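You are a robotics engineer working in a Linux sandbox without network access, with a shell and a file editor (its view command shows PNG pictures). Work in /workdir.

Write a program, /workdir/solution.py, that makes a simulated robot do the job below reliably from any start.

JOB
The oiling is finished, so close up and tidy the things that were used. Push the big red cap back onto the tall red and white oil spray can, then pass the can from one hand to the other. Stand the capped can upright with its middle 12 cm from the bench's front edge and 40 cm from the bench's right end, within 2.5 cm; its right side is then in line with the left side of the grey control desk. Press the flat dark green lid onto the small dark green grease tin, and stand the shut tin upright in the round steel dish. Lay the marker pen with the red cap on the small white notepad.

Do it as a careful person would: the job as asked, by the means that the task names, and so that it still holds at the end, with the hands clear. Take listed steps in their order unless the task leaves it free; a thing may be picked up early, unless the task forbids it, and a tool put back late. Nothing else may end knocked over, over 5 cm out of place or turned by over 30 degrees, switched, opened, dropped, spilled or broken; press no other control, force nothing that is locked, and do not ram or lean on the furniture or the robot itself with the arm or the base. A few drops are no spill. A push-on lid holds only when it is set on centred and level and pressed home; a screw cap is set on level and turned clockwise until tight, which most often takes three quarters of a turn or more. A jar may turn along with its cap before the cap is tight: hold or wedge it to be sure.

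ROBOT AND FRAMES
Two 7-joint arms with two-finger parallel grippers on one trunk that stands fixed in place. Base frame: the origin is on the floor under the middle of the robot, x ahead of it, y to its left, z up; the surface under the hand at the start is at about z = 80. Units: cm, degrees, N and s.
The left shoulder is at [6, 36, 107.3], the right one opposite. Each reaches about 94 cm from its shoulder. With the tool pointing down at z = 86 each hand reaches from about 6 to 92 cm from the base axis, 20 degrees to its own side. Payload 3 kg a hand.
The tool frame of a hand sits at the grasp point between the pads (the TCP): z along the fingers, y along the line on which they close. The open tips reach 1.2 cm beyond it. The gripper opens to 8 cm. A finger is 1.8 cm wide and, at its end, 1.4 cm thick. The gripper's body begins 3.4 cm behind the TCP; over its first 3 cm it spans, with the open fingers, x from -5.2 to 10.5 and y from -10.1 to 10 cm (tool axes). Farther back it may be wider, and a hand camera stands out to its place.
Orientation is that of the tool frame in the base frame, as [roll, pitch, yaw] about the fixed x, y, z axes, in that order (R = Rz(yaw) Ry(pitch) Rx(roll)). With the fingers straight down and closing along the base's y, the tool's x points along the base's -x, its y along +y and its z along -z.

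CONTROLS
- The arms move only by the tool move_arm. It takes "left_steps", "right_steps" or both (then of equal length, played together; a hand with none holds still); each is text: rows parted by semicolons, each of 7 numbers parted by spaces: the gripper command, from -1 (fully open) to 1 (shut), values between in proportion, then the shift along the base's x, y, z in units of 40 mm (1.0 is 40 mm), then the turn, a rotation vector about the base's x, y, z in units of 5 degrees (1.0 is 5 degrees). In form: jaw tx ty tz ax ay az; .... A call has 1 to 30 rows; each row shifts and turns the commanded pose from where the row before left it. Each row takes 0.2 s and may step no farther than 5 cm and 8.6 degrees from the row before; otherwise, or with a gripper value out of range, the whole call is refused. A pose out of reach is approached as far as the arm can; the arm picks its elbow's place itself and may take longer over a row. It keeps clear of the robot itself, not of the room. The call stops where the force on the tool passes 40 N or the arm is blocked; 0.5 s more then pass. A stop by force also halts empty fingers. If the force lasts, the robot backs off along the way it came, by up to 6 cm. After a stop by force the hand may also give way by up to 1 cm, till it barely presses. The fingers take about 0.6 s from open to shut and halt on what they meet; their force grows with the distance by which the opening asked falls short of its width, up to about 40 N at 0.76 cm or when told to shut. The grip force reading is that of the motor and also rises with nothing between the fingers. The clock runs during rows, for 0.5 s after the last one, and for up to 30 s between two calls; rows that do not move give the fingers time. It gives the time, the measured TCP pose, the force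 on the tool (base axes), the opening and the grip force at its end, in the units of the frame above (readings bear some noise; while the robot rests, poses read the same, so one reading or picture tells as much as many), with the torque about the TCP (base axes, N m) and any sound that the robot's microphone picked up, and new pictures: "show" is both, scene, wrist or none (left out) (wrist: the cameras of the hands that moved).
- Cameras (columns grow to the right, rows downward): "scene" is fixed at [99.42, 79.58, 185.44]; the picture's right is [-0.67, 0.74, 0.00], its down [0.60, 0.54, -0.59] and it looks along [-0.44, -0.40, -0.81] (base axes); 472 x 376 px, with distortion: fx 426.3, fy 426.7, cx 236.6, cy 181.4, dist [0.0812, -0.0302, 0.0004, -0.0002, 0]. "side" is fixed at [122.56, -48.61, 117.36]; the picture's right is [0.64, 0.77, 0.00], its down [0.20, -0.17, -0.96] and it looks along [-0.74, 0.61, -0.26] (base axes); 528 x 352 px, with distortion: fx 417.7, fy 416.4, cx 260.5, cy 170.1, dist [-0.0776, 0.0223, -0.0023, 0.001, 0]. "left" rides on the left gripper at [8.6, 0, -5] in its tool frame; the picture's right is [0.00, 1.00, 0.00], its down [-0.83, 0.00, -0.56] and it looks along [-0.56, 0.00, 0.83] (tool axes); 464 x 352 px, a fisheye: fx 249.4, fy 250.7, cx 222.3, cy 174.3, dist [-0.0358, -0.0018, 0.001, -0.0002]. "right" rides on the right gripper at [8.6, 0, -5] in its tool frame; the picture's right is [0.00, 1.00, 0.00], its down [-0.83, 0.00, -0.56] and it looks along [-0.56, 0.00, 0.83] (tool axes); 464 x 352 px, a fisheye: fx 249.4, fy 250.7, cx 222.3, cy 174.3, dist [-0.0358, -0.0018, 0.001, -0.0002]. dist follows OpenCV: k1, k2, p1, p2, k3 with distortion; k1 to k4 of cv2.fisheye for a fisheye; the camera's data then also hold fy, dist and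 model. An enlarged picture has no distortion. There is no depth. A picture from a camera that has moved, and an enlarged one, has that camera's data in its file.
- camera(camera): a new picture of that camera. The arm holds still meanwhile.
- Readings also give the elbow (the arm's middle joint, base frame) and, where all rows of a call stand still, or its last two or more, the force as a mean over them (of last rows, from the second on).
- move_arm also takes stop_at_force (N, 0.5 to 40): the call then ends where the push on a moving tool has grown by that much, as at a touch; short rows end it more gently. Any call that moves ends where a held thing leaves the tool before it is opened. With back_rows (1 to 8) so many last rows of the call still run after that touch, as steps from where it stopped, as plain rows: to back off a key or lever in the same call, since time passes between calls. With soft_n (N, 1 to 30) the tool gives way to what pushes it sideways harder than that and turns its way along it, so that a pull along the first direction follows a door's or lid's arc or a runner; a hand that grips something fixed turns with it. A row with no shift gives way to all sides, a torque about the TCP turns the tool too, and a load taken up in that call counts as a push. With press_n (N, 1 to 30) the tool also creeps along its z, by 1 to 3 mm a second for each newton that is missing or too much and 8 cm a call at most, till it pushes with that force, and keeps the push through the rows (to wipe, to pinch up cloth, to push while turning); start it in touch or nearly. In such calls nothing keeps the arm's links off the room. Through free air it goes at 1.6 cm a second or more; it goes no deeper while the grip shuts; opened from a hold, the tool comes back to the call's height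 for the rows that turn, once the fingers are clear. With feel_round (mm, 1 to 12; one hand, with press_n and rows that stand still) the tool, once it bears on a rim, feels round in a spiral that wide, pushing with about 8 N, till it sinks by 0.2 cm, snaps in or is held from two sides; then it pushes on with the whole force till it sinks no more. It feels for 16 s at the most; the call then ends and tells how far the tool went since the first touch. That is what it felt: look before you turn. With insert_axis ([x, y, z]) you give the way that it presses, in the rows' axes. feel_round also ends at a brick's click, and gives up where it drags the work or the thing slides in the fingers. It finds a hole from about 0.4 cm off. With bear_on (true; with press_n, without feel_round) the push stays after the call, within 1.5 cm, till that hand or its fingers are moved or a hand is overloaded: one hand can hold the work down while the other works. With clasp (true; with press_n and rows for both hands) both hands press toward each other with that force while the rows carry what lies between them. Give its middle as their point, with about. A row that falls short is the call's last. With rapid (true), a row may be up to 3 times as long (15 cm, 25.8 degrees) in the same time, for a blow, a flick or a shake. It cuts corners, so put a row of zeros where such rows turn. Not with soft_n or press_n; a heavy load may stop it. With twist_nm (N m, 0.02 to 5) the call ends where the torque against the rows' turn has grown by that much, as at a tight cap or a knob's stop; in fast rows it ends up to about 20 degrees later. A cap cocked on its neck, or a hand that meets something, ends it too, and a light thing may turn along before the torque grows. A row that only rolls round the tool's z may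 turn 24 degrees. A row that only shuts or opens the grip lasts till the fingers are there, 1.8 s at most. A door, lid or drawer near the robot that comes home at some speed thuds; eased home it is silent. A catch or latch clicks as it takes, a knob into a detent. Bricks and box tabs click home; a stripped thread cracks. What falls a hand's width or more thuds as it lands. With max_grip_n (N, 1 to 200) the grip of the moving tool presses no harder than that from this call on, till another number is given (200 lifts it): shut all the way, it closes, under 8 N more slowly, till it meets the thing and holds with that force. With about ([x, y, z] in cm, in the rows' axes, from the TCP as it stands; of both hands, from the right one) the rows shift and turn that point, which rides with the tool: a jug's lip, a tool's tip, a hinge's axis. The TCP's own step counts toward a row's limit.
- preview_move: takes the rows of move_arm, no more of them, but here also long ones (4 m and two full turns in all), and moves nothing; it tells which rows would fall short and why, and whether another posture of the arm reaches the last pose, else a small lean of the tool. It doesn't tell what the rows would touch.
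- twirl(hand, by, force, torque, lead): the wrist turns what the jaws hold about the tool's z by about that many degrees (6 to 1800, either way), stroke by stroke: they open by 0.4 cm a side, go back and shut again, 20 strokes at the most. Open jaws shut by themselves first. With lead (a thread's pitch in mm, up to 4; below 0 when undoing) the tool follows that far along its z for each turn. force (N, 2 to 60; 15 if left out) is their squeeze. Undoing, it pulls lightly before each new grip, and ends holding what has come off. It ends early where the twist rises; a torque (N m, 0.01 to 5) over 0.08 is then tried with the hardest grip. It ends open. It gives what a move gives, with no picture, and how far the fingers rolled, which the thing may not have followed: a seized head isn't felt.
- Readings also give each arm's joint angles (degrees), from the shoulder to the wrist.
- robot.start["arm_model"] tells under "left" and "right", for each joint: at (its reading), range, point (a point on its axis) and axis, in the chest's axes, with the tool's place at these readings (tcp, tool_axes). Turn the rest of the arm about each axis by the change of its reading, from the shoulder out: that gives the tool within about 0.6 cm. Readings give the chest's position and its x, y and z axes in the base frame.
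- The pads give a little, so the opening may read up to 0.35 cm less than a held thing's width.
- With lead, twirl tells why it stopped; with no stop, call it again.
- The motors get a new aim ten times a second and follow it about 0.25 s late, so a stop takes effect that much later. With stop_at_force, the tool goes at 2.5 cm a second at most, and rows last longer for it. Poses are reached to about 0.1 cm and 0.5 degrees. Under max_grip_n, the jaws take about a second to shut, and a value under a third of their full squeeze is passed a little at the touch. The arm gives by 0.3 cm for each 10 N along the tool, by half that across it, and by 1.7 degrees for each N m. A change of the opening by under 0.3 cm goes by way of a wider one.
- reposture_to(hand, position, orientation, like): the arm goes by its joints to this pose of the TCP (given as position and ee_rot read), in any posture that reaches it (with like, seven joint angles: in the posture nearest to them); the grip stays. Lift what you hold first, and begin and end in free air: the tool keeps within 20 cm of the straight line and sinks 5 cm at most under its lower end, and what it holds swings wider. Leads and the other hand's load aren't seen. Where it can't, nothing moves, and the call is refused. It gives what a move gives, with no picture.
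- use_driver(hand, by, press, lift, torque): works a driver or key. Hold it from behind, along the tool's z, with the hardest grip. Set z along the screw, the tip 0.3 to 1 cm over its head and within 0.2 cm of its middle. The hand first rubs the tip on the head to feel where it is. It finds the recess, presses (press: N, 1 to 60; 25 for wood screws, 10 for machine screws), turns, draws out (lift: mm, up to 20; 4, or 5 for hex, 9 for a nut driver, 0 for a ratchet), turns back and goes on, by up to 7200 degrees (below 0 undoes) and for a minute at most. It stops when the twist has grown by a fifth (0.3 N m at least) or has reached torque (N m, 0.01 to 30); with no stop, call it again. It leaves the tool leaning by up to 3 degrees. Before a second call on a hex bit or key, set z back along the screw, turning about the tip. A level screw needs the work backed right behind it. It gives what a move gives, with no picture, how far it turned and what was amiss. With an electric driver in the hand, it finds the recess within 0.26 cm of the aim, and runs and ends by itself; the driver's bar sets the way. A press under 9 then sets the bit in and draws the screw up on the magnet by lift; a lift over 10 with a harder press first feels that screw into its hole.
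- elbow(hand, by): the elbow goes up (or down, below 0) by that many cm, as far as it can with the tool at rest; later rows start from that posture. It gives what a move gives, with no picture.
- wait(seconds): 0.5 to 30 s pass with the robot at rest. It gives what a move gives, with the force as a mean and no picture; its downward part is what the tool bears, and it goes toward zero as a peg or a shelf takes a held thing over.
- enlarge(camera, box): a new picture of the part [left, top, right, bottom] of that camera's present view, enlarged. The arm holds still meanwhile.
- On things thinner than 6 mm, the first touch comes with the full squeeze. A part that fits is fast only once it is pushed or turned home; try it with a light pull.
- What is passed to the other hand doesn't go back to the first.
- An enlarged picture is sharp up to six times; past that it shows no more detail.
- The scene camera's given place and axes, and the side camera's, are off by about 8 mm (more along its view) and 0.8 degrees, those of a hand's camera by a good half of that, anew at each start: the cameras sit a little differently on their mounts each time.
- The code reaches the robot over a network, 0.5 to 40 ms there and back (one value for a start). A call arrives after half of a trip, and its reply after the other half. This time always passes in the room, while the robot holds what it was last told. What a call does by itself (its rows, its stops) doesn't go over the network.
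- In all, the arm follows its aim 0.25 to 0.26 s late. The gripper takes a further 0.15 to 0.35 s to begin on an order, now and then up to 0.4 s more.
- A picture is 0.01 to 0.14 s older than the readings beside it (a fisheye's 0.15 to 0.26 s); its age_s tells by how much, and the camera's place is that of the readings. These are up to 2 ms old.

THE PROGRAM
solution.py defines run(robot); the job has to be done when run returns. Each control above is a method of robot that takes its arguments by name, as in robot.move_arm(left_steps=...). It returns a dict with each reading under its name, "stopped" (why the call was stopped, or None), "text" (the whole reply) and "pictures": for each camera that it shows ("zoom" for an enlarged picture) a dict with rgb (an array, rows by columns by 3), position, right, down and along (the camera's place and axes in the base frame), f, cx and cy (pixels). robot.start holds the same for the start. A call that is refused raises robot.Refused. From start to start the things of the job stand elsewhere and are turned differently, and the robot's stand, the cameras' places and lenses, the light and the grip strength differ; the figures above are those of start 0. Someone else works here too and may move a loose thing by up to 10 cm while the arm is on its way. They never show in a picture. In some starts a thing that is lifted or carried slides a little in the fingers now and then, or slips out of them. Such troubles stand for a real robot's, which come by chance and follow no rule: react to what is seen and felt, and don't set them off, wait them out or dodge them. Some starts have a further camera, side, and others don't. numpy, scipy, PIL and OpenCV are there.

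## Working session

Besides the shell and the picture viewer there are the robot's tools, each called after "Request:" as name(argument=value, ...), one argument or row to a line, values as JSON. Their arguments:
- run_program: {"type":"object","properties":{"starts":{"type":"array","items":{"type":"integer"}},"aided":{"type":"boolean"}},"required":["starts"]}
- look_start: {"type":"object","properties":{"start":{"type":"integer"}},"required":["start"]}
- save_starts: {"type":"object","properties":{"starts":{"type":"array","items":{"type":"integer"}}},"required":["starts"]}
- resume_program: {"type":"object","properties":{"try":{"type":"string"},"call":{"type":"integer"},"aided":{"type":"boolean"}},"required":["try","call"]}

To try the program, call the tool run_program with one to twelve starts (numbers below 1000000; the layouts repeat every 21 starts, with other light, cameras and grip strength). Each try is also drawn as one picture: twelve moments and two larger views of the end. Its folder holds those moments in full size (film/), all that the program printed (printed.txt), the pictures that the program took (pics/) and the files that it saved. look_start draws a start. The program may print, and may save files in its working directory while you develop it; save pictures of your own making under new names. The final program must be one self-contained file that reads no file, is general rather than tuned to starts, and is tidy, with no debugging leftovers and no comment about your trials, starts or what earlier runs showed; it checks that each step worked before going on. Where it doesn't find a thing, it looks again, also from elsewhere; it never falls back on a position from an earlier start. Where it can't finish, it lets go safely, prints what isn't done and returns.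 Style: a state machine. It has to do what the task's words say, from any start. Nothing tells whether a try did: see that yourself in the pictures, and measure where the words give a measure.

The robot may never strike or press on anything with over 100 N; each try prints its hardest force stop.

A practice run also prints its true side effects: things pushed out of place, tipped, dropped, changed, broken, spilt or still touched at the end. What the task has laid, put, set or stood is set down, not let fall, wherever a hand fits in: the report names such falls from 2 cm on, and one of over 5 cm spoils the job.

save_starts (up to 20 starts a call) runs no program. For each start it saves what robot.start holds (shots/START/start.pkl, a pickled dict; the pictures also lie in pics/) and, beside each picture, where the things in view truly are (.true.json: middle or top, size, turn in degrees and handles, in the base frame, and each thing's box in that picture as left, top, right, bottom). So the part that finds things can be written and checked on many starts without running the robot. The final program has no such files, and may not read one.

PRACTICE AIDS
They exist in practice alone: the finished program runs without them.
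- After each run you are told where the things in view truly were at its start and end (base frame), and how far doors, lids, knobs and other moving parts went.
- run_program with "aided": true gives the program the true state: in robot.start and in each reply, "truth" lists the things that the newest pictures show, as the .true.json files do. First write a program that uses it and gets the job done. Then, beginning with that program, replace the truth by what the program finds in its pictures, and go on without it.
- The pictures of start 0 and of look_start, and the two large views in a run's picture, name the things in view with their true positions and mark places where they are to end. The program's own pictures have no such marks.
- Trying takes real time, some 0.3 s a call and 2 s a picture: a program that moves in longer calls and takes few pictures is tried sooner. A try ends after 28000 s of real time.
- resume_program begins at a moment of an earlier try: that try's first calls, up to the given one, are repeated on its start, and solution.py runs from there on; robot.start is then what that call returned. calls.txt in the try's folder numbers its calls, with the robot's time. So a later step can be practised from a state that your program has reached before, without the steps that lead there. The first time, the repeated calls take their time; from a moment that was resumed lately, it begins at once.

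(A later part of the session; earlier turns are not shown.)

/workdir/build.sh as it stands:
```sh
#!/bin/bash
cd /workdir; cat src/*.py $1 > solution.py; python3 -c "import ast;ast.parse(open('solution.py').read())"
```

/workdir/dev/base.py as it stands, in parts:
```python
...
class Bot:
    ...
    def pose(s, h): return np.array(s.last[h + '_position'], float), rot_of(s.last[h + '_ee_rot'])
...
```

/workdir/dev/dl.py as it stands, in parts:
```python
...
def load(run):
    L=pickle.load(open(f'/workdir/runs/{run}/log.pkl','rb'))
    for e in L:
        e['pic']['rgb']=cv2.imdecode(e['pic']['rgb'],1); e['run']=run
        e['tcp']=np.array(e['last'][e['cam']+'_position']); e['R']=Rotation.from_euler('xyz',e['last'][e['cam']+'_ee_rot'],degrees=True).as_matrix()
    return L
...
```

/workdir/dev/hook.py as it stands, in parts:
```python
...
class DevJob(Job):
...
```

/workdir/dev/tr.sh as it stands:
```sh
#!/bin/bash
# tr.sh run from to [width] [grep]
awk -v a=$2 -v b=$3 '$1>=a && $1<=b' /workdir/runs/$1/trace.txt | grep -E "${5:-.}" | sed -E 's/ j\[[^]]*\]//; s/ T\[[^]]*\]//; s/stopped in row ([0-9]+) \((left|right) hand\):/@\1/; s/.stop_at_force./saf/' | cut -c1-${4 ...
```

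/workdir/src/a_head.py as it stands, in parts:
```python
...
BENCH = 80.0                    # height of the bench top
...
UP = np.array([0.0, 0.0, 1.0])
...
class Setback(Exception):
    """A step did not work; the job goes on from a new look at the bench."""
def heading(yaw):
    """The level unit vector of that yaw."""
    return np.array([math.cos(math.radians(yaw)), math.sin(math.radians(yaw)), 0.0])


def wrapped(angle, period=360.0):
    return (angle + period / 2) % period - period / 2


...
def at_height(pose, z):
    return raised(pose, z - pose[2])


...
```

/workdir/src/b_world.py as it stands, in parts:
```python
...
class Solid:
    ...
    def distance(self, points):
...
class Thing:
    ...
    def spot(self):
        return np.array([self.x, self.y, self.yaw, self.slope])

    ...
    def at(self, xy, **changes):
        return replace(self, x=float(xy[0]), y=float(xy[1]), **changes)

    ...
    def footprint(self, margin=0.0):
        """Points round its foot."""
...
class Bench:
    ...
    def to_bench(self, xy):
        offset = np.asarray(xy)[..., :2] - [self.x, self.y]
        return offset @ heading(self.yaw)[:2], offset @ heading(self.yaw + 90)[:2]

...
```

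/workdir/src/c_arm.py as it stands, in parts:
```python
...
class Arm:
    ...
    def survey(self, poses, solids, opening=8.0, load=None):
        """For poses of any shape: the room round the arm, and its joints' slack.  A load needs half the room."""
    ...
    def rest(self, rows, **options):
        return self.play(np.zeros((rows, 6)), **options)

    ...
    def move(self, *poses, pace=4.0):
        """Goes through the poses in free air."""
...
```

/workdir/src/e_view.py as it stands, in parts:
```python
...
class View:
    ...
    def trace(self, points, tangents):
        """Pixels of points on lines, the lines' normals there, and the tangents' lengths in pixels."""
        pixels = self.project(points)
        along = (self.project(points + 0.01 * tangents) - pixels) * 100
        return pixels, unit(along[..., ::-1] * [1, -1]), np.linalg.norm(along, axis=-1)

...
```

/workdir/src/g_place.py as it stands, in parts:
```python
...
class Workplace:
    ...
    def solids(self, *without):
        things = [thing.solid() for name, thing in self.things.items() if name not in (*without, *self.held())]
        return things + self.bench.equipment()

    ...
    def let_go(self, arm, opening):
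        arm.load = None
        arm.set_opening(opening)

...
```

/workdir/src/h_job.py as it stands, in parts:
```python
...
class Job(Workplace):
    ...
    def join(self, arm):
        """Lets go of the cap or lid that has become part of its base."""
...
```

```bash
cd /workdir && grep -c "pop" runs/055_start*/trace.txt; for s in 0 1 2 3 4 5 6 7 8 9 10 11; do echo == $s; grep -E "shut_gently|pass_can/(close|let_go)" runs/055_start$s/trace.txt | sed 's/pass_can\///; s/ j\[.*\]//' | cut -c1-190; done | head -90; dev/tr.sh 055_start5 118 140 220
```

```text
runs/055_start0/trace.txt:0
runs/055_start1/trace.txt:0
runs/055_start10/trace.txt:0
runs/055_start11/trace.txt:0
runs/055_start2/trace.txt:0
runs/055_start3/trace.txt:0
runs/055_start4/trace.txt:0
runs/055_start5/trace.txt:0
runs/055_start6/trace.txt:0
runs/055_start7/trace.txt:0
runs/055_start8/trace.txt:0
runs/055_start9/trace.txt:0
== 0
93 t144.3 shut_gently r n12 {'max_grip_n': 5, 'soft_n': 1} -> [55.65, -5.71, 92.13] [19.9, -89.8, -149.7] w6.56 F[0.07, -0.93, 0.17] T[0.01, -0.04, -0.01]  
94 t145.6 shut_gently r n4 {'max_grip_n': 200} -> [55.64, -5.72, 92.14] [21.0, -89.8, -150.8] w6.52 F[-0.06, -0.63, 0.17] T[0.0, 0.0, -0.01]  
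95 t146.3 close/set_opening r n1  -> [55.64, -5.72, 92.14] [21.4, -89.8, -151.2] w6.52 F[0.05, -0.34, 0.24] T[0.0, 0.0, -0.01]  
96 t147.5 let_go/set_opening l n1  -> [55.97, -5.25, 99.39] [179.6, -0.5, 50.3] w7.99 F[-0.03, -0.01, -1.16] T[0.03, 0.0, -0.01]  
== 1
112 t215.3 shut_gently/settle r n1  -> [66.19, -10.63, 91.93] [153.1, -89.6, 96.9] w7.98 F[0.3, -0.5, 1.0] T[-0.02, 0.0, 0.0]  
113 t216.0 shut_gently/settle r n1  -> [66.09, -10.6, 92.06] [158.3, -89.6, 91.6] w7.98 F[0.3, -0.3, -0.6] T[-0.02, 0.0, -0.01]  
114 t221.3 shut_gently r n12 {'max_grip_n': 5, 'soft_n': 1} -> [66.1, -10.59, 92.03] [167.6, -89.6, 82.4] w6.52 F[-0.39, 0.03, 0.32] T[0.01, 0.05, 0.04]  
115 t222.7 shut_gently r n4 {'max_grip_n': 200} -> [66.1, -10.59, 92.02] [-154.2, -89.6, 44.2] w6.51 F[-0.21, 0.17, 0.28] T[0.03, 0.12, 0.0]  
116 t223.4 close/set_opening r n1  -> [66.1, -10.59, 92.03] [-153.1, -89.6, 43.1] w6.51 F[-0.57, -0.05, 0.35] T[0.0, 0.04, 0.06]  
117 t224.5 let_go/set_opening l n1  -> [66.37, -9.94, 99.37] [-179.9, 0.1, 70.3] w8.01 F[-0.08, 0.03, -0.91] T[-0.02, 0.01, -0.04]  
== 2
144 t278.0 shut_gently/settle r n1  -> [60.86, -0.5, 92.07] [120.4, -89.7, 119.6] w8.00 F[-0.7, 0.7, 0.7] T[0.03, -0.01, -0.02]  
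145 t278.7 shut_gently/settle r n1  -> [61.01, -0.61, 92.03] [-146.1, -89.3, 26.2] w8.00 F[0.3, 0.4, -0.5] T[0.0, 0.04, 0.03]  
146 t279.4 shut_gently/settle r n1  -> [61.01, -0.45, 91.99] [-96.8, -89.7, -23.2] w8.00 F[0.2, 1.6, 0.6] T[0.0, 0.0, 0.02]  
147 t280.1 shut_gently/settle r n1  -> [60.93, -0.51, 92.0] [117.7, -89.7, 122.4] w8.00 F[0.0, -0.1, 0.1] T[0.0, -0.02, 0.02]  
148 t284.4 shut_gently r n12 {'max_grip_n': 5, 'soft_n': 1} -> [61.04, -0.58, 92.0] [121.8, -89.7, 118.3] w6.53 F[1.18, -0.55, 0.07] T[-0.02, -0.02, 0.02]  
149 t285.8 shut_gently r n4 {'max_grip_n': 200} -> [61.05, -0.59, 91.99] [118.2, -89.7, 121.9] w6.49 F[0.95, -0.34, -0.24] T[-0.03, 0.02, 0.01]  
150 t286.5 close/set_opening r n1  -> [61.05, -0.59, 91.99] [118.5, -89.7, 121.6] w6.49 F[0.49, -0.24, 0.1] T[0.02, -0.03, 0.01]  
151 t287.4 let_go/set_opening l n1  -> [61.24, -0.1, 99.5] [-179.8, 0.0, 60.0] w7.95 F[-0.15, -0.02, -0.79] T[-0.03, 0.03, 0.02]  
== 3
89 t140.3 shut_gently r n12 {'max_grip_n': 5, 'soft_n': 1} -> [55.84, -10.48, 92.1] [172.6, -89.8, 97.4] w6.54 F[0.71, 0.17, 0.85] T[0.0, -0.03, 0.0]  
90 t141.7 shut_gently r n4 {'max_grip_n': 200} -> [55.88, -10.47, 92.1] [158.9, -89.8, 111.0] w6.52 F[0.22, 0.04, 0.57] T[-0.01, -0.02, 0.0]  
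91 t142.4 close/set_opening r n1  -> [55.88, -10.47, 92.1] [159.0, -89.8, 111.0] w6.52 F[0.41, -0.05, 0.39] T[0.0, -0.04, 0.02]  
92 t143.5 let_go/set_opening l n1  -> [55.88, -9.93, 99.35] [-180.0, 0.0, 89.9] w7.98 F[-0.11, 0.01, -1.05] T[0.0, 0.01, 0.0]  
== 4
91 t139.8 shut_gently/settle r n1  -> [56.19, -10.22, 91.95] [-167.0, -89.8, 77.0] w7.97 F[0.5, 0.3, 0.2] T[0.03, -0.03, -0.02]  
92 t140.5 shut_gently/settle r n1  -> [56.16, -10.34, 91.97] [-170.9, -89.8, 80.9] w7.97 F[0.1, 0.2, 0.5] T[0.01, 0.02, 0.0]  
93 t141.3 shut_gently/settle r n1  -> [56.17, -10.33, 91.97] [-171.0, -89.8, 81.0] w7.97 F[0.7, -0.7, -0.8] T[0.02, -0.01, 0.01]  
94 t142.0 shut_gently/settle r n1  -> [56.19, -10.22, 91.95] [-171.3, -89.8, 81.2] w7.97 F[-0.5, 0.5, 0.4] T[-0.03, 0.0, 0.02]  
95 t146.2 shut_gently r n12 {'max_grip_n': 5, 'soft_n': 1} -> [56.19, -10.21, 91.96] [-150.0, -89.8, 59.9] w6.57 F[1.22, 0.08, -0.05] T[-0.04, -0.02, -0.04]  
96 t147.5 shut_gently r n4 {'max_grip_n': 200} -> [56.2, -10.21, 91.95] [-159.9, -89.8, 69.8] w6.53 F[0.46, -0.02, 0.1] T[-0.02, 0.0, 0.0]  
97 t148.2 close/set_opening r n1  -> [56.21, -10.21, 91.95] [-159.6, -89.8, 69.6] w6.53 F[0.73, 0.22, -0.02] T[0.0, -0.02, -0.01]  
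98 t149.2 let_go/set_opening l n1  -> [56.13, -10.07, 99.46] [179.8, 0.2, 90.1] w7.93 F[0.0, -0.14, -0.51] T[0.0, 0.0, -0.01]  
== 5
91 t139.3 shut_gently/settle r n1  -> [61.52, -5.74, 91.98] [-137.9, -89.8, 37.8] w8.01 F[-0.3, -0.3, 0.0] T[-0.03, -0.02, -0.03]  
92 t140.1 shut_gently/settle r n1  -> [61.38, -5.78, 91.78] [63.1, -89.8, -163.2] w8.01 F[0.3, -0.1, -0.2] T[0.02, 0.0, -0.02]  
93 t140.8 shut_gently/settle r n1  -> [61.4, -5.71, 91.98] [-132.8, -89.8, 32.7] w8.01 F[-0.6, 0.0, -0.6] T[-0.01, 0.02, 0.01]  
94 t141.5 shut_gently/settle r n1  -> [61.36, -5.68, 91.85] [-128.8, -89.8, 28.7] w8.01 F[0.2, 0.2, -0.2] T[-0.01, -0.02, 0.03]  
95 t145.8 shut_gently r n12 {'max_grip_n': 5, 'soft_n': 1} -> [61.37, -5.68, 91.84] [-130.8, -89.8, 30.7] w6.58 F[0.0, 0.11, -0.12] T[-0.03, -0.04, 0.01]  
96 t147.1 shut_gently r n4 {'max_grip_n': 200} -> [61.38, -5.68, 91.83] [-131.0, -89.8, 30.9] w6.53 F[-0.12, 0.07, 0.31] T[0.02, 0.03, -0.01]  
97 t147.8 close/set_opening r n1  -> [61.38, -5.68, 91.83] [-131.1, -89.8, 31.0] w6.53 F[0.19, -0.47, 0.22] T[-0.01, 0.03, -0.03]  
98 t148.9 let_go/set_opening l n1  -> [61.54, -5.13, 99.21] [180.0, -0.3, 79.8] w8.01 F[0.02, 0.01, -0.81] T[0.04, 0.01, 0.0]  
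== 6
90 t137.2 shut_gently/settle r n1  -> [56.46, -0.4, 91.96] [-111.9, -89.7, 22.0] w8.01 F[-0.3, 0.1, 0.4] T[0.0, -0.04, -0.02]  
91 t138.0 shut_gently/settle r n1  -> [56.46, -0.22, 91.96] [77.3, -89.8, -167.2] w8.01 F[0.1, 0.4, -0.4] T[0.01, 0.01, -0.02]  
92 t138.7 shut_gently/settle r n1  -> [56.46, -0.22, 91.97] [77.9, -89.8, -167.8] w8.01 F[0.3, -0.6, 0.1] T[0.02, -0.01, 0.02]  
93 t139.4 shut_gently/settle r n1  -> [56.51, -0.32, 91.97] [-111.4, -89.7, 21.5] w8.01 F[0.3, 0.3, -0.8] T[-0.01, -0.02, -0.02]  
94 t145.0 shut_gently r n12 {'max_grip_n': 5, 'soft_n': 1} -> [56.44, -0.34, 92.05] [-144.4, -89.7, 54.6] w6.59 F[-0.55, -0.02, 0.04] T[-0.01, -0.03, 0.06]  
95 t146.3 shut_gently r n4 {'max_grip_n': 200} -> [56.44, -0.34, 92.04] [-144.7, -89.7, 54.8] w6.51 F[-0.36, -0.14, 0.03] T[-0.01, 0.0, -0.02]  
96 t147.1 close/set_opening r n1  -> [56.44, -0.34, 92.04] [-145.1, -89.7, 55.2] w6.51 F[-0.54, 0.43, -0.07] T[-0.02, -0.01, -0.06]  
97 t148.2 let_go/set_opening l n1  -> [56.43, 0.01, 99.34] [179.8, -0.2, 90.2] w7.93 F[0.1, -0.2, -0.88] T[0.02, 0.01, -0.01]  
== 7
88 t132.0 shut_gently/settle r n1  -> [61.14, -5.35, 91.87] [127.9, -89.7, 142.2] w8.01 F[-0.1, 0.5, -0.9] T[0.0, 0.04, 0.02]  
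89 t132.7 shut_gently/settle r n1  -> [61.14, -5.36, 91.96] [127.0, -89.7, 143.2] w8.01 F[0.2, -0.2, -0.6] T[0.02, 0.03, -0.03]  
90 t133.4 shut_gently/settle r n1  -> [61.15, -5.36, 91.95] [-83.7, -89.6, -6.2] w8.01 F[0.2, -0.4, -0.1] T[-0.02, 0.0, 0.0]  
91 t134.1 shut_gently/settle r n1  -> [61.12, -5.27, 91.89] [-154.8, -89.6, 64.9] w8.01 F[0.8, 0.5, -0.1] T[-0.03, -0.02, 0.01]  
92 t138.6 shut_gently r n12 {'max_grip_n': 5, 'soft_n': 1} -> [61.11, -5.28, 91.89] [-155.7, -89.6, 65.8] w6.55 F[0.21, -0.1, 0.16] T[0.02, -0.01, 0.01]  
93 t139.9 shut_gently r n4 {'max_grip_n': 200} -> [61.11, -5.28, 91.89] [-156.9, -89.6, 67.0] w6.49 F[-0.16, 0.07, -0.05] T[0.0, -0.01, 0.0]  
94 t140.7 close/set_opening r n1  -> [61.11, -5.28, 91.89] [-157.0, -89.6, 67.1] w6.49 F[0.24, 0.21, -0.23] T[0.0, 0.02, 0.01]  
95 t141.6 let_go/set_opening l n1  -> [61.13, -4.53, 99.34] [179.8, -0.9, 90.2] w7.99 F[-0.06, -0.11, -0.63] T[-0.02, 0.0, 0.01]  
== 8
93 t141.3 shut_gently r n12 {'max_grip_n': 5, 'soft_n': 1} -> [55.58, -5.21, 92.07] [-64.3, -89.7, -45.8] w6.63 F[1.1, -0.22, -0.04] T[-0.02, -0.04, 0.05]  
94 t142.7 shut_gently r n4 {'max_grip_n': 200} -> [55.6, -5.21, 92.06] [-56.3, -89.7, -53.8] w6.57 F[0.56, 0.08, 0.09] T[-0.01, -0.05, -0.01]  
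95 t143.4 close/set_opening r n1  -> [55.6, -5.21, 92.07] [-56.2, -89.7, -53.8] w6.57 F[0.31, -0.1, -0.05] T[0.0, -0.01, 0.03]  
96 t144.5 let_go/set_opening l n1  -> [55.62, -4.76, 99.22] [-179.9, -0.8, 70.1] w7.99 F[-0.23, 0.18, -1.13] T[0.01, -0.01, 0.05]  
== 9
93 t142.8 shut_gently r n12 {'max_grip_n': 5, 'soft_n': 1} -> [61.17, -5.54, 92.12] [-58.4, -89.9, -31.7] w6.51 F[1.0, -0.34, 0.04] T[-0.01, -0.02, 0.0]  
94 t144.1 shut_gently r n4 {'max_grip_n': 200} -> [61.18, -5.54, 92.12] [-60.8, -89.8, -29.3] w6.52 F[0.6, -0.51, 0.52] T[0.02, -0.02, 0.04]  
95 t144.8 close/set_opening r n1  -> [61.18, -5.54, 92.12] [-58.5, -89.9, -31.7] w6.52 F[0.49, -0.02, -0.18] T[0.02, 0.01, 0.03]  
96 t146.0 let_go/set_opening l n1  -> [61.11, -4.88, 99.38] [-179.8, -0.1, 89.6] w7.96 F[0.04, 0.12, -0.94] T[0.0, 0.0, 0.01]  
== 10
116 t207.6 shut_gently/settle r n1  -> [60.26, -0.46, 92.03] [48.0, -89.7, -177.9] w7.95 F[0.7, 0.1, 0.0] T[0.01, -0.01, 0.02]  
117 t208.3 shut_gently/settle r n1  -> [60.31, -0.58, 92.01] [-91.7, -89.6, -38.3] w7.95 F[-0.1, 0.0, -0.1] T[0.0, 0.0, -0.04]  
118 t209.0 shut_gently/settle r n1  -> [60.18, -0.51, 92.0] [-27.8, -89.5, -102.1] w7.95 F[1.0, 0.1, -0.2] T[-0.02, 0.02, -0.01]  
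119 t209.7 shut_gently/settle r n1  -> [60.21, -0.61, 92.0] [50.8, -89.7, 179.3] w7.95 F[0.3, -0.4, -0.3] T[0.01, 0.01, 0.01]  
120 t214.8 shut_gently r n12 {'max_grip_n': 5, 'soft_n': 1} -> [60.25, -0.6, 91.99] [47.1, -89.8, -177.0] w6.56 F[0.03, 0.08, 0.24] T[-0.01, 0.01, 0.0]  
121 t216.1 shut_gently r n4 {'max_grip_n': 200} -> [60.25, -0.6, 91.98] [47.8, -89.7, -177.7] w6.50 F[-0.22, 0.08, 0.23] T[-0.02, 0.0, -0.02]  
122 t216.8 close/set_opening r n1  -> [60.25, -0.6, 91.99] [48.6, -89.7, -178.5] w6.50 F[-0.03, -0.1, 0.05] T[-0.03, 0.0, 0.0]  
123 t217.7 let_go/set_opening l n1  -> [60.72, -0.01, 99.36] [180.0, 0.3, 50.2] w8.01 F[0.01, 0.08, -1.3] T[-0.01, -0.01, 0.01]  
== 11
141 t261.8 shut_gently/settle r n1  -> [65.9, -5.41, 92.04] [34.3, -89.9, -94.2] w8.01 F[-0.3, -1.0, 0.6] T[0.02, 0.03, 0.01]  
142 t262.5 shut_gently/settle r n1  -> [66.01, -5.36, 92.02] [32.3, -89.9, -92.2] w8.01 F[-0.1, 0.6, -0.7] T[-0.01, 0.0, 0.04]  
143 t266.8 shut_gently r n12 {'max_grip_n': 5, 'soft_n': 1} -> [65.96, -5.39, 91.98] [10.5, -89.8, -70.3] w6.55 F[-1.31, -0.63, 0.08] T[-0.04, 0.01, 0.02]  
144 t268.1 shut_gently r n4 {'max_grip_n': 200} -> [65.95, -5.41, 91.98] [6.0, -89.8, -65.8] w6.54 F[-1.17, -0.63, 0.25] T[-0.05, 0.03, 0.0]  
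145 t268.8 close/set_opening r n1  -> [65.95, -5.41, 91.98] [4.2, -89.9, -64.1] w6.54 F[-1.15, -0.48, 0.1] T[-0.03, 0.01, 0.02]  
146 t269.9 let_go/set_opening l n1  -> [65.84, -5.13, 99.35] [179.7, 0.1, 120.1] w8.02 F[0.29, 0.59, -0.96] T[-0.03, -0.01, 0.02]  
118 t187.4 shut_tin/pick/descend/feel r n7 {saf: 5.0} -> [72.06, -7.02, 83.75] [-179.7, -15.8, -134.9] w6.91 F[0.2, 0.1, 0.1]  
119 t188.1 shut_tin/pick/look_again r n1  -> [72.06, -7.03, 83.7] [-179.7, -15.8, -134.9] w6.91 F[0.29, 0.24, -0.03]  
120 pic right shut_tin/pick/look_again
120   seen lid [0.04 0.06] missing []
121 t190.1 shut_tin/pick/feel r n7 {saf: 5.0} -> [72.07, -6.98, 81.56] [-179.7, -15.8, -134.9] w6.91 F[0.4, -0.6, 0.8]  
122 t191.9 shut_tin/pick/close/set_opening r n1  -> [72.09, -6.97, 81.57] [-179.8, -16.1, -134.9] w4.63 F[-0.16, 0.09, 0.16]  
122   route lid 6.6s (72 -7 h0.0) (72 -7 h0.0) (72 -7 h14.1) (72 -6 h14.1) (72 -6 h15.6) (73 -5 h15.6) (73 -5 h17.1) (73 -4 h17.1) (73 -4 h17.1) (74 -3 h17.1) (74 -3 h15.6) (75 -1 h15.6) (75 -1 h12.6) (76 1 h12.6) (76 1 
123 t203.8 shut_tin/bring/travel/move r n24  -> [72.86, -5.33, 98.54] [179.8, -16.1, -85.5] w4.63 F[0.0, 0.4, 0.1]  
124 t209.1 shut_tin/bring/travel/move r n24  -> [75.93, 2.0, 91.18] [179.9, -16.2, -30.1] w4.63 F[0.3, -0.7, -0.6]  
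125 t209.8 shut_tin/bring/travel/descend/move r n1  -> [75.94, 2.0, 91.18] [179.9, -16.2, -30.1] w4.63 F[0.0, -0.4, 0.4]  
126 t211.5 shut_tin/bring/travel/descend/feel r n6 {saf: 5.0} -> [76.03, 2.0, 88.26] [179.9, -16.2, -30.1] w4.63 F[0.0, 0.0, 0.4]  
127 t212.2 shut_tin/bring/look_again r n1  -> [76.03, 2.0, 88.29] [179.9, -16.2, -30.1] w4.63 F[-0.17, -0.34, 0.14]  
128 pic right shut_tin/bring/look_again held err [ 0.06 -0.09  0.08] tilt 0 true off [-0.3  0.6]
128   seen tin [ 0.15 -0.36] missing ['tin']
129 t213.1 draw_back/draw_back/halt l n1  -> [41.98, 46.08, 110.14] [-179.9, -0.2, 179.8] w8.01 F[-0.16, 0.02, 0.14]  
130 t213.8 draw_back/draw_back/halt r n1  -> [76.03, 2.0, 88.28] [179.9, -16.2, -30.1] w4.63 F[-0.15, -0.12, 0.33]  
131 t214.7 put_back/move r n2  -> [76.01, 2.04, 90.26] [179.9, -16.2, -30.1] w4.63 F[0.2, 0.4, -0.6]  
131   route lid 7.1s (76 2 h8.7) (76 1 h8.7) (76 1 h9.6) (76 1 h9.6) (76 1 h12.6) (75 -1 h12.6) (75 -1 h15.6) (74 -3 h15.6) (74 -3 h17.1) (73 -4 h17.1) (73 -4 h17.1) (73 -5 h17.1) (73 -5 h15.6) (72 -6 h15.6) (72 -6 h14.1
132 t227.2 put_back/put/travel/move r n24  -> [73.26, -4.13, 98.67] [-179.7, -16.0, -57.6] w4.63 F[1.2, 0.2, 0.2]  
133 t231.1 put_back/put/travel/move r n17  -> [72.05, -6.88, 95.67] [-179.9, -16.3, -134.5] w4.63 F[0.6, -0.3, -0.3]  
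134 t232.0 put_back/put/travel/descend/move r n1  -> [72.02, -6.92, 95.63] [-179.7, -15.9, -135.0] w4.63 F[0.8, 0.0, -0.6]  
135 t237.3 put_back/put/travel/descend/feel r n24 {saf: 5.0} -> [71.95, -6.91, 83.64] [-179.7, -15.9, -135.0] w4.63 F[0.0, 0.7, 0.1]  
136 t238.4 put_back/put/travel/descend/feel r n2 {saf: 5.0} -> [72.0, -6.78, 82.62] [-179.7, -15.8, -135.0] w4.63 F[-0.5, 0.3, 0.2]  
137 t240.4 put_back/put/set_down/lower/feel r n9 {saf: 3.0} -> [72.03, -6.88, 81.46] [-179.7, -15.8, -135.0] w4.63 F[0.2, -0.5, 0.4] @7 touch 
138 t241.5 put_back/put/set_down/lower/let_go/set_opening r n1  -> [72.03, -6.88, 81.46] [-179.7, -15.8, -135.0] w5.91 F[0.05, -0.2, -0.04]  
139 t242.6 put_back/put/set_down/rise/move r n3  -> [72.0, -6.94, 86.27] [179.7, -15.8, -134.8] w5.91 F[0.0, -1.2, 0.0]  
140 t243.3 put_back/put/set_down/rise/look_again r n1  -> [72.02, -6.92, 86.36] [179.8, -15.8, -134.8] w5.91 F[-0.04, 0.31, -0.17]  
```

```bash
cd /workdir && ls dev; cat dev/crop.py | head -30; python3 - <<'EOF'
import pickle,cv2,numpy as np
L=pickle.load(open('runs/055_start5/log.pkl','rb'))
ims=[cv2.imdecode(e['pic']['rgb'],1)[...,::-1] for e in L if 'bring' in e['tag'] and 'shut_tin' in e['tag']]
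print([e['n'] for e in L if 'bring' in e['tag'] and 'shut_tin' in e['tag']],[i.shape for i in ims])
cv2.imwrite('dev/a.png',np.hstack(ims))
EOF
grep -n "shut_tin/bring" -A1 runs/055_start5/trace.txt | grep -E "seen|pic" | cut -c1-200
```

```text
R.pkl
a.png
armfit.py
b.png
ba.py
base.py
canfit.py
capfit.py
crop.py
cstat.py
dl.py
ed.py
ends.py
evalfind.py
evclose.py
evround.py
exp1.py
exp_can.py
exp_pass.py
fingfit.py
flip.py
hook.py
hook_aided.py
inject.py
inject2.py
inject3.py
inject4.py
kin.py
label.pkl
label.py
label2.py
lay.py
layouts.pkl
layouts.py
lg.py
m2.py
mc.py
mkres.py
mont.py
offl.py
old
perch.py
perch2.py
pops.py
pv.py
res.py
res_can.py
rp.py
sim.py
sub.py
t1.py
t2.py
t3.py
t4.py
t5.py
tab.py
tr.sh
unused.py
vl.py
import sys,pickle,cv2,numpy as np
out=[]
for spec in sys.argv[2:]:
    run,name,a,b=spec.split(':'); L=pickle.load(open(f'/workdir/runs/{run}/log.pkl','rb')); k=0
    for e in L:
        if int(a)<=e['n']<=int(b) and name in e['truth'] and k<int(sys.argv[1]):
            p=e['pic']; im=cv2.imdecode(p['rgb'],1); c=np.array(e['truth'][name]['centre'])-p['position']
            A=np.column_stack([p['right'],p['down'],p['along']]); s=c@A; u=s[:2]/s[2]*p['f']+[p['cx'],p['cy']]; r=8/s[2]*p['f']
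            M=np.array([[r/110,0,u[0]-r],[0,r/110,u[1]-r]]); o=cv2.warpAffine(im,M,(220,220),flags=cv2.WARP_INVERSE_MAP|cv2.INTER_CUBIC)
            o=np.ascontiguousarray(o[...,::-1]); cv2.putText(o,'%s %d t%s'%(run[4:],e['n'],e['truth'][name]['tilt']),(3,14),0,0.5,(0,255,255),1); out.append(o); k+=1
while len(out)%6: out.append(out[0]*0)
cv2.imwrite('/workdir/dev/a.png',np.vstack([np.hstack(out[i:i+6]) for i in range(0,len(out),6)]))
[128, 176] [(464, 464, 3), (464, 464, 3)]
141:128 pic right shut_tin/bring/look_again held err [ 0.06 -0.09  0.08] tilt 0 true off [-0.3  0.6]
142-128   seen tin [ 0.15 -0.36] missing ['tin']
196:176 pic right shut_tin/bring/look_again held err [ 0.06 -0.07  0.05] tilt 0 true off [ 0.  -0.2]
197-176   seen tin [-0.07  0.06] missing []
```

View /workdir/dev/a.png

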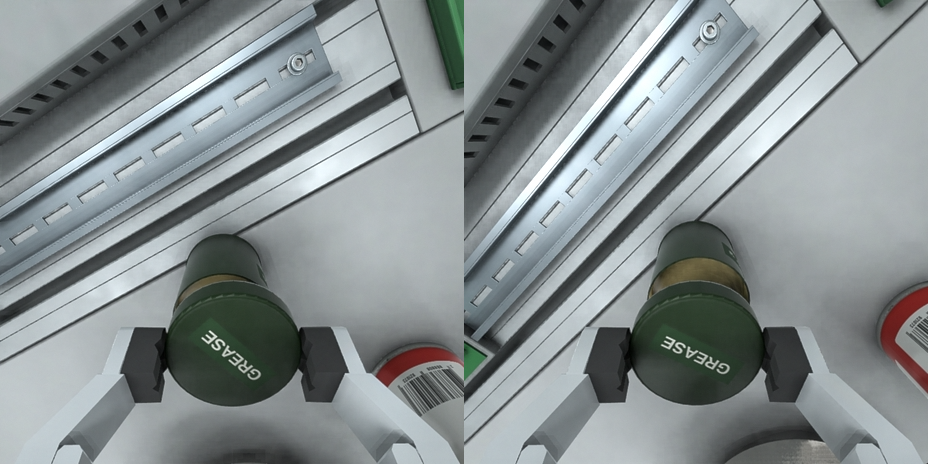

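```bash
cd /workdir && grep -h "not seen where" runs/0[3-5]*/printed.txt | sort | uniq -c | sort -rn; ls -d runs/0[3-5]* | wc -l; python3 - <<'EOF'
import glob,re,collections
for run in ('055','043','042','041','040'):
  for f in sorted(glob.glob(f'runs/{run}_start*/trace.txt'),key=lambda s:int(re.search(r'start(\d+)',s)[1])):
    out=[]
    for l in open(f):
        m=re.search(r'route (\w+) ',l)
        if m:
            hs=[float(x) for x in re.findall(r'h(-?[\d.]+)\)',l)]
            out.append('%s %.0f'%(m[1],max(hs)))
    print(f.split('/')[1],', '.join(out))
EOF
```

```text
      9 turn_over: the can is not seen where it was
      2 shut_tin: the tin is not seen where it was
      2 make_room: the cap is not seen where it was
      2 lay_pen: the pen is not seen where it was
      1 turn_over: the lid is not seen where it was
      1 stow_tin: the dish is not seen where it was
      1 shut_tin: the lid is not seen where it was
      1 put_back: the cap is not seen where it was
      1 make_room: the tin is not seen where it was
      1 lay_pen: the pad is not seen where it was
115
055_start0 cap 22, can 10, lid 13, tin 7, pen 6
055_start1 lid 2, cap 22, can 9, lid 14, tin 11, pen 4
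055_start2 lid 3, lid 3, cap 22, can 10, lid 16, tin 7, pen 4, pen 2, pen 4
055_start3 cap 22, can 4, lid 11, tin 7, pen 4
055_start4 cap 22, can 4, lid 7, tin 7, pen 4
055_start5 cap 22, can 4, lid 17, lid 17, lid 16, tin 7, pen 5
055_start6 cap 22, can 4, lid 13, tin 7, pen 4
055_start7 cap 22, can 4, lid 17, tin 7, pen 4
055_start8 cap 22, can 4, lid 7, tin 7, pen 4
055_start9 cap 22, can 4, lid 17, lid 17, tin 7, pen 4
055_start10 lid 4, cap 22, can 10, lid 16, tin 12, pen 4
055_start11 tin 6, lid 4, cap 22, can 4, lid 20, tin 7, pen 4, pen 6, pen 4
043_start0 cap 14, cap 10, cap 4, cap 4, cap 4, cap 22, can 10, lid 13, tin 2, tin 5, tin 7, pen 6
043_start3 cap 14, cap 4, cap 4, cap 4, cap 4, cap 4, cap 22, can 4, lid 7, tin 2, tin 5, tin 7, pen 4
043_start8 cap 5, cap 4, cap 22, can 4, lid 7, tin 12, tin 14, tin 5
043_start12 lid 4, cap 5, cap 4, cap 4, cap 4, cap 22, can 4, lid 19, tin 15, tin 4, tin 5, tin 7, pen 4
043_start17 cap 14, cap 4, cap 4, cap 22, can 4, lid 16, tin 2, tin 4, tin 5, tin 7, pen 4
043_start19 cap 14, cap 14, cap 22, can 4, lid 14, tin 12, tin 5, tin 7, pen 4
042_start0 cap 14
042_start5 cap 13, cap 12, cap 10, cap 22, can 4, lid 16, tin 2, tin 5, tin 7, pen 4
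042_start8 cap 5, cap 4, cap 10, cap 4, cap 4, cap 4, cap 22, can 4, lid 7, tin 12, tin 12, tin 7, pen 4
042_start14 lid 2, lid 3, cap 13, cap 10, cap 4, cap 22, can 4, lid 7, tin 12, tin 13, tin 5, tin 4, tin 5, tin 4, tin 5, tin 7, pen 4
042_start17 cap 6, cap 4, cap 4, cap 22, can 4, lid 16, tin 12, tin 12, tin 7, pen 4
042_start19 cap 14, cap 14, cap 22, can 4, lid 14, tin 12, tin 12, tin 7, pen 4
041_start0 cap 22, can 10, lid 13, tin 11
041_start4 cap 22, can 4, lid 13, tin 12, tin 12, tin 7, pen 4
041_start6 cap 22, can 4, lid 14, tin 12, tin 12, tin 7, pen 4
041_start9 cap 22, can 4, lid 16, tin 2, tin 5, tin 5, tin 12, pen 4
041_start17 cap 22, can 4, lid 17, tin 2
040_start0 cap 22, cap 22, cap 23
040_start3 cap 22, cap 22, cap 22, can 4, lid 11
040_start7 cap 22
040_start13 cap 22
040_start15 cap 22, cap 22, can 10, lid 14, lid 20, lid 10
040_start20 cap 22
```

```bash
cd /workdir && cat dev/inject3.py; cat runs/046_start135/printed.txt; ls runs/046_start135 runs/047* runs/048* runs/049* -d
```

```text
# ======================= lay the thing on its side at an awkward place (development only) =======================
import random
INJECT=dict(cap=1,tin=1)
_bring=DevJob.bring
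def _inj_bring(s,arm,name):
    if not hasattr(s,'due'): s.rnd=random.Random(time.time_ns()); s.due=dict(INJECT)
    if s.due.get(name):
        s.due[name]-=1
        th=arm.load.thing; spots=s.free_spots(name,th); can=s.things['can']
        spots=s.rnd.sample(spots,min(40,len(spots)))
        _,before,after=plan_turned_place(arm,th,arm.pose[4],spots,s.solids())
        s.travel(arm,before); arm.move(at_height(after,BENCH+8.0))
        s.let_go(arm,8.0); print('   inject',name,after.round(0),'call',s.robot.n); s.patience+=2; s.things[name]=th.at(after); raise Setback('injected drop')
    return _bring(s,arm,name)
DevJob.bring=_inj_bring
_lr=DevJob.look_round
def _look_round(s):
    try: _lr(s)
    finally:
        if s.robot.n>40: print('      ',s.robot.n,'; '.join('%s %s t%s -> %s'%(n,TRUTH[n]['centre'],TRUTH[n]['tilt'],n in s.things and 'P'*s.things[n].perched+'U'*s.things[n].upturned+'L'*s.things[n].lying) for n in ('cap','lid','tin') if n in TRUTH and n in s.loose and (TRUTH[n]['tilt']>3 or (n!='tin' and TRUTH[n]['centre'][2]>83))))
DevJob.look_round=_look_round
_hi=DevJob.make_room
def make_room(s): print('      make_room',s.robot.n,s.hemmed_in()); return _hi(s)
DevJob.make_room=make_room
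pass_can: the can slipped out of the left hand
turn_over: the can is not seen where it was
turn_over: the can does not keep still
turn_over: the can is not seen where it was
turn_over: the can is not seen where it was
turn_over: the can is not seen where it was
turn_over: the can is not seen where it was
turn_over: the can is not seen where it was
turn_over: no hand gets at the can
turn_over: the can is not seen where it was
turn_over: the can does not keep still
turn_over: the can is not seen where it was
turn_over: no hand gets at the can
turn_over: the can is not seen where it was
Not done: pass the can to the other hand; stand the can in its place; press the lid onto the tin; stand the tin in the dish; lay the pen on the notepad
runs/046_start135
runs/047_start135
runs/048_start135
runs/049_start135
```

```bash
cd /workdir && cat > dev/inject5.py <<'EOF'

# ======================= topple the can toward the dish (development only) =======================
import random
_travel=DevJob.travel
def _inj_travel(s,arm,goal):
    if arm.load and arm.load.name=='can' and not hasattr(s,'tipped'):
        s.tipped=True; rnd=random.Random(time.time_ns()); dish=s.things['dish']; th=arm.load.thing; out=[]
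        for a in range(0,360,10):
            for D in (15,17,19,21):
                foot=dish.xy+D*heading(a)[:2]; depth,_=s.bench.to_bench(foot)
                if not 5<depth<25 or min(so.distance(th.at(foot).footprint()).min() for so in s.solids())<1.5: continue
                way=a+180+rnd.uniform(-25,25)
                for yaw,p in ((wrapped(way),22),(wrapped(way+180),-22)):
                    up=np.r_[foot,BENCH+15.2+4,yaw,0]
                    lean=np.r_[np.r_[foot,BENCH+0.2]+15.2*(np.sin(np.radians(22))*heading(way)+np.cos(np.radians(22))*UP)+1.3*UP,yaw,p]
                    room,slack=arm.survey(np.array([up,lean]),s.solids())
                    if room.min()>1 and slack.min()>10 and abs(yaw-arm.pose[3])<170: out.append((up,lean,D))
        if out:
            up,lean,D=rnd.choice(out); _travel(s,arm,up); arm.move(at_height(lean,up[2])); arm.move(lean)
            s.let_go(arm,8.0); arm.rest(6); print('   inject',lean.round(0),D,'call',s.robot.n,s.ear.fast); s.patience+=1; raise Setback('injected drop')
    return _travel(s,arm,goal)
DevJob.travel=_inj_travel
_lr=DevJob.look_round
def _look_round(s):
    try: _lr(s)
    finally:
        if s.robot.n>60: print('      ',s.robot.n,'can',TRUTH['can']['centre'],'tilt',TRUTH['can']['tilt'],'->',s.things['can'].kind,s.things['can'].spot.round(1),'L'*s.things['can'].lying,s.ear.fast)
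DevJob.look_round=_look_round
def _stop(s): print('   stop',s.robot.n,s.ear.fast)
DevJob.shut_tin=_stop
EOF
./build.sh "dev/hook.py dev/inject5.py"
```

```text
(no output)
```

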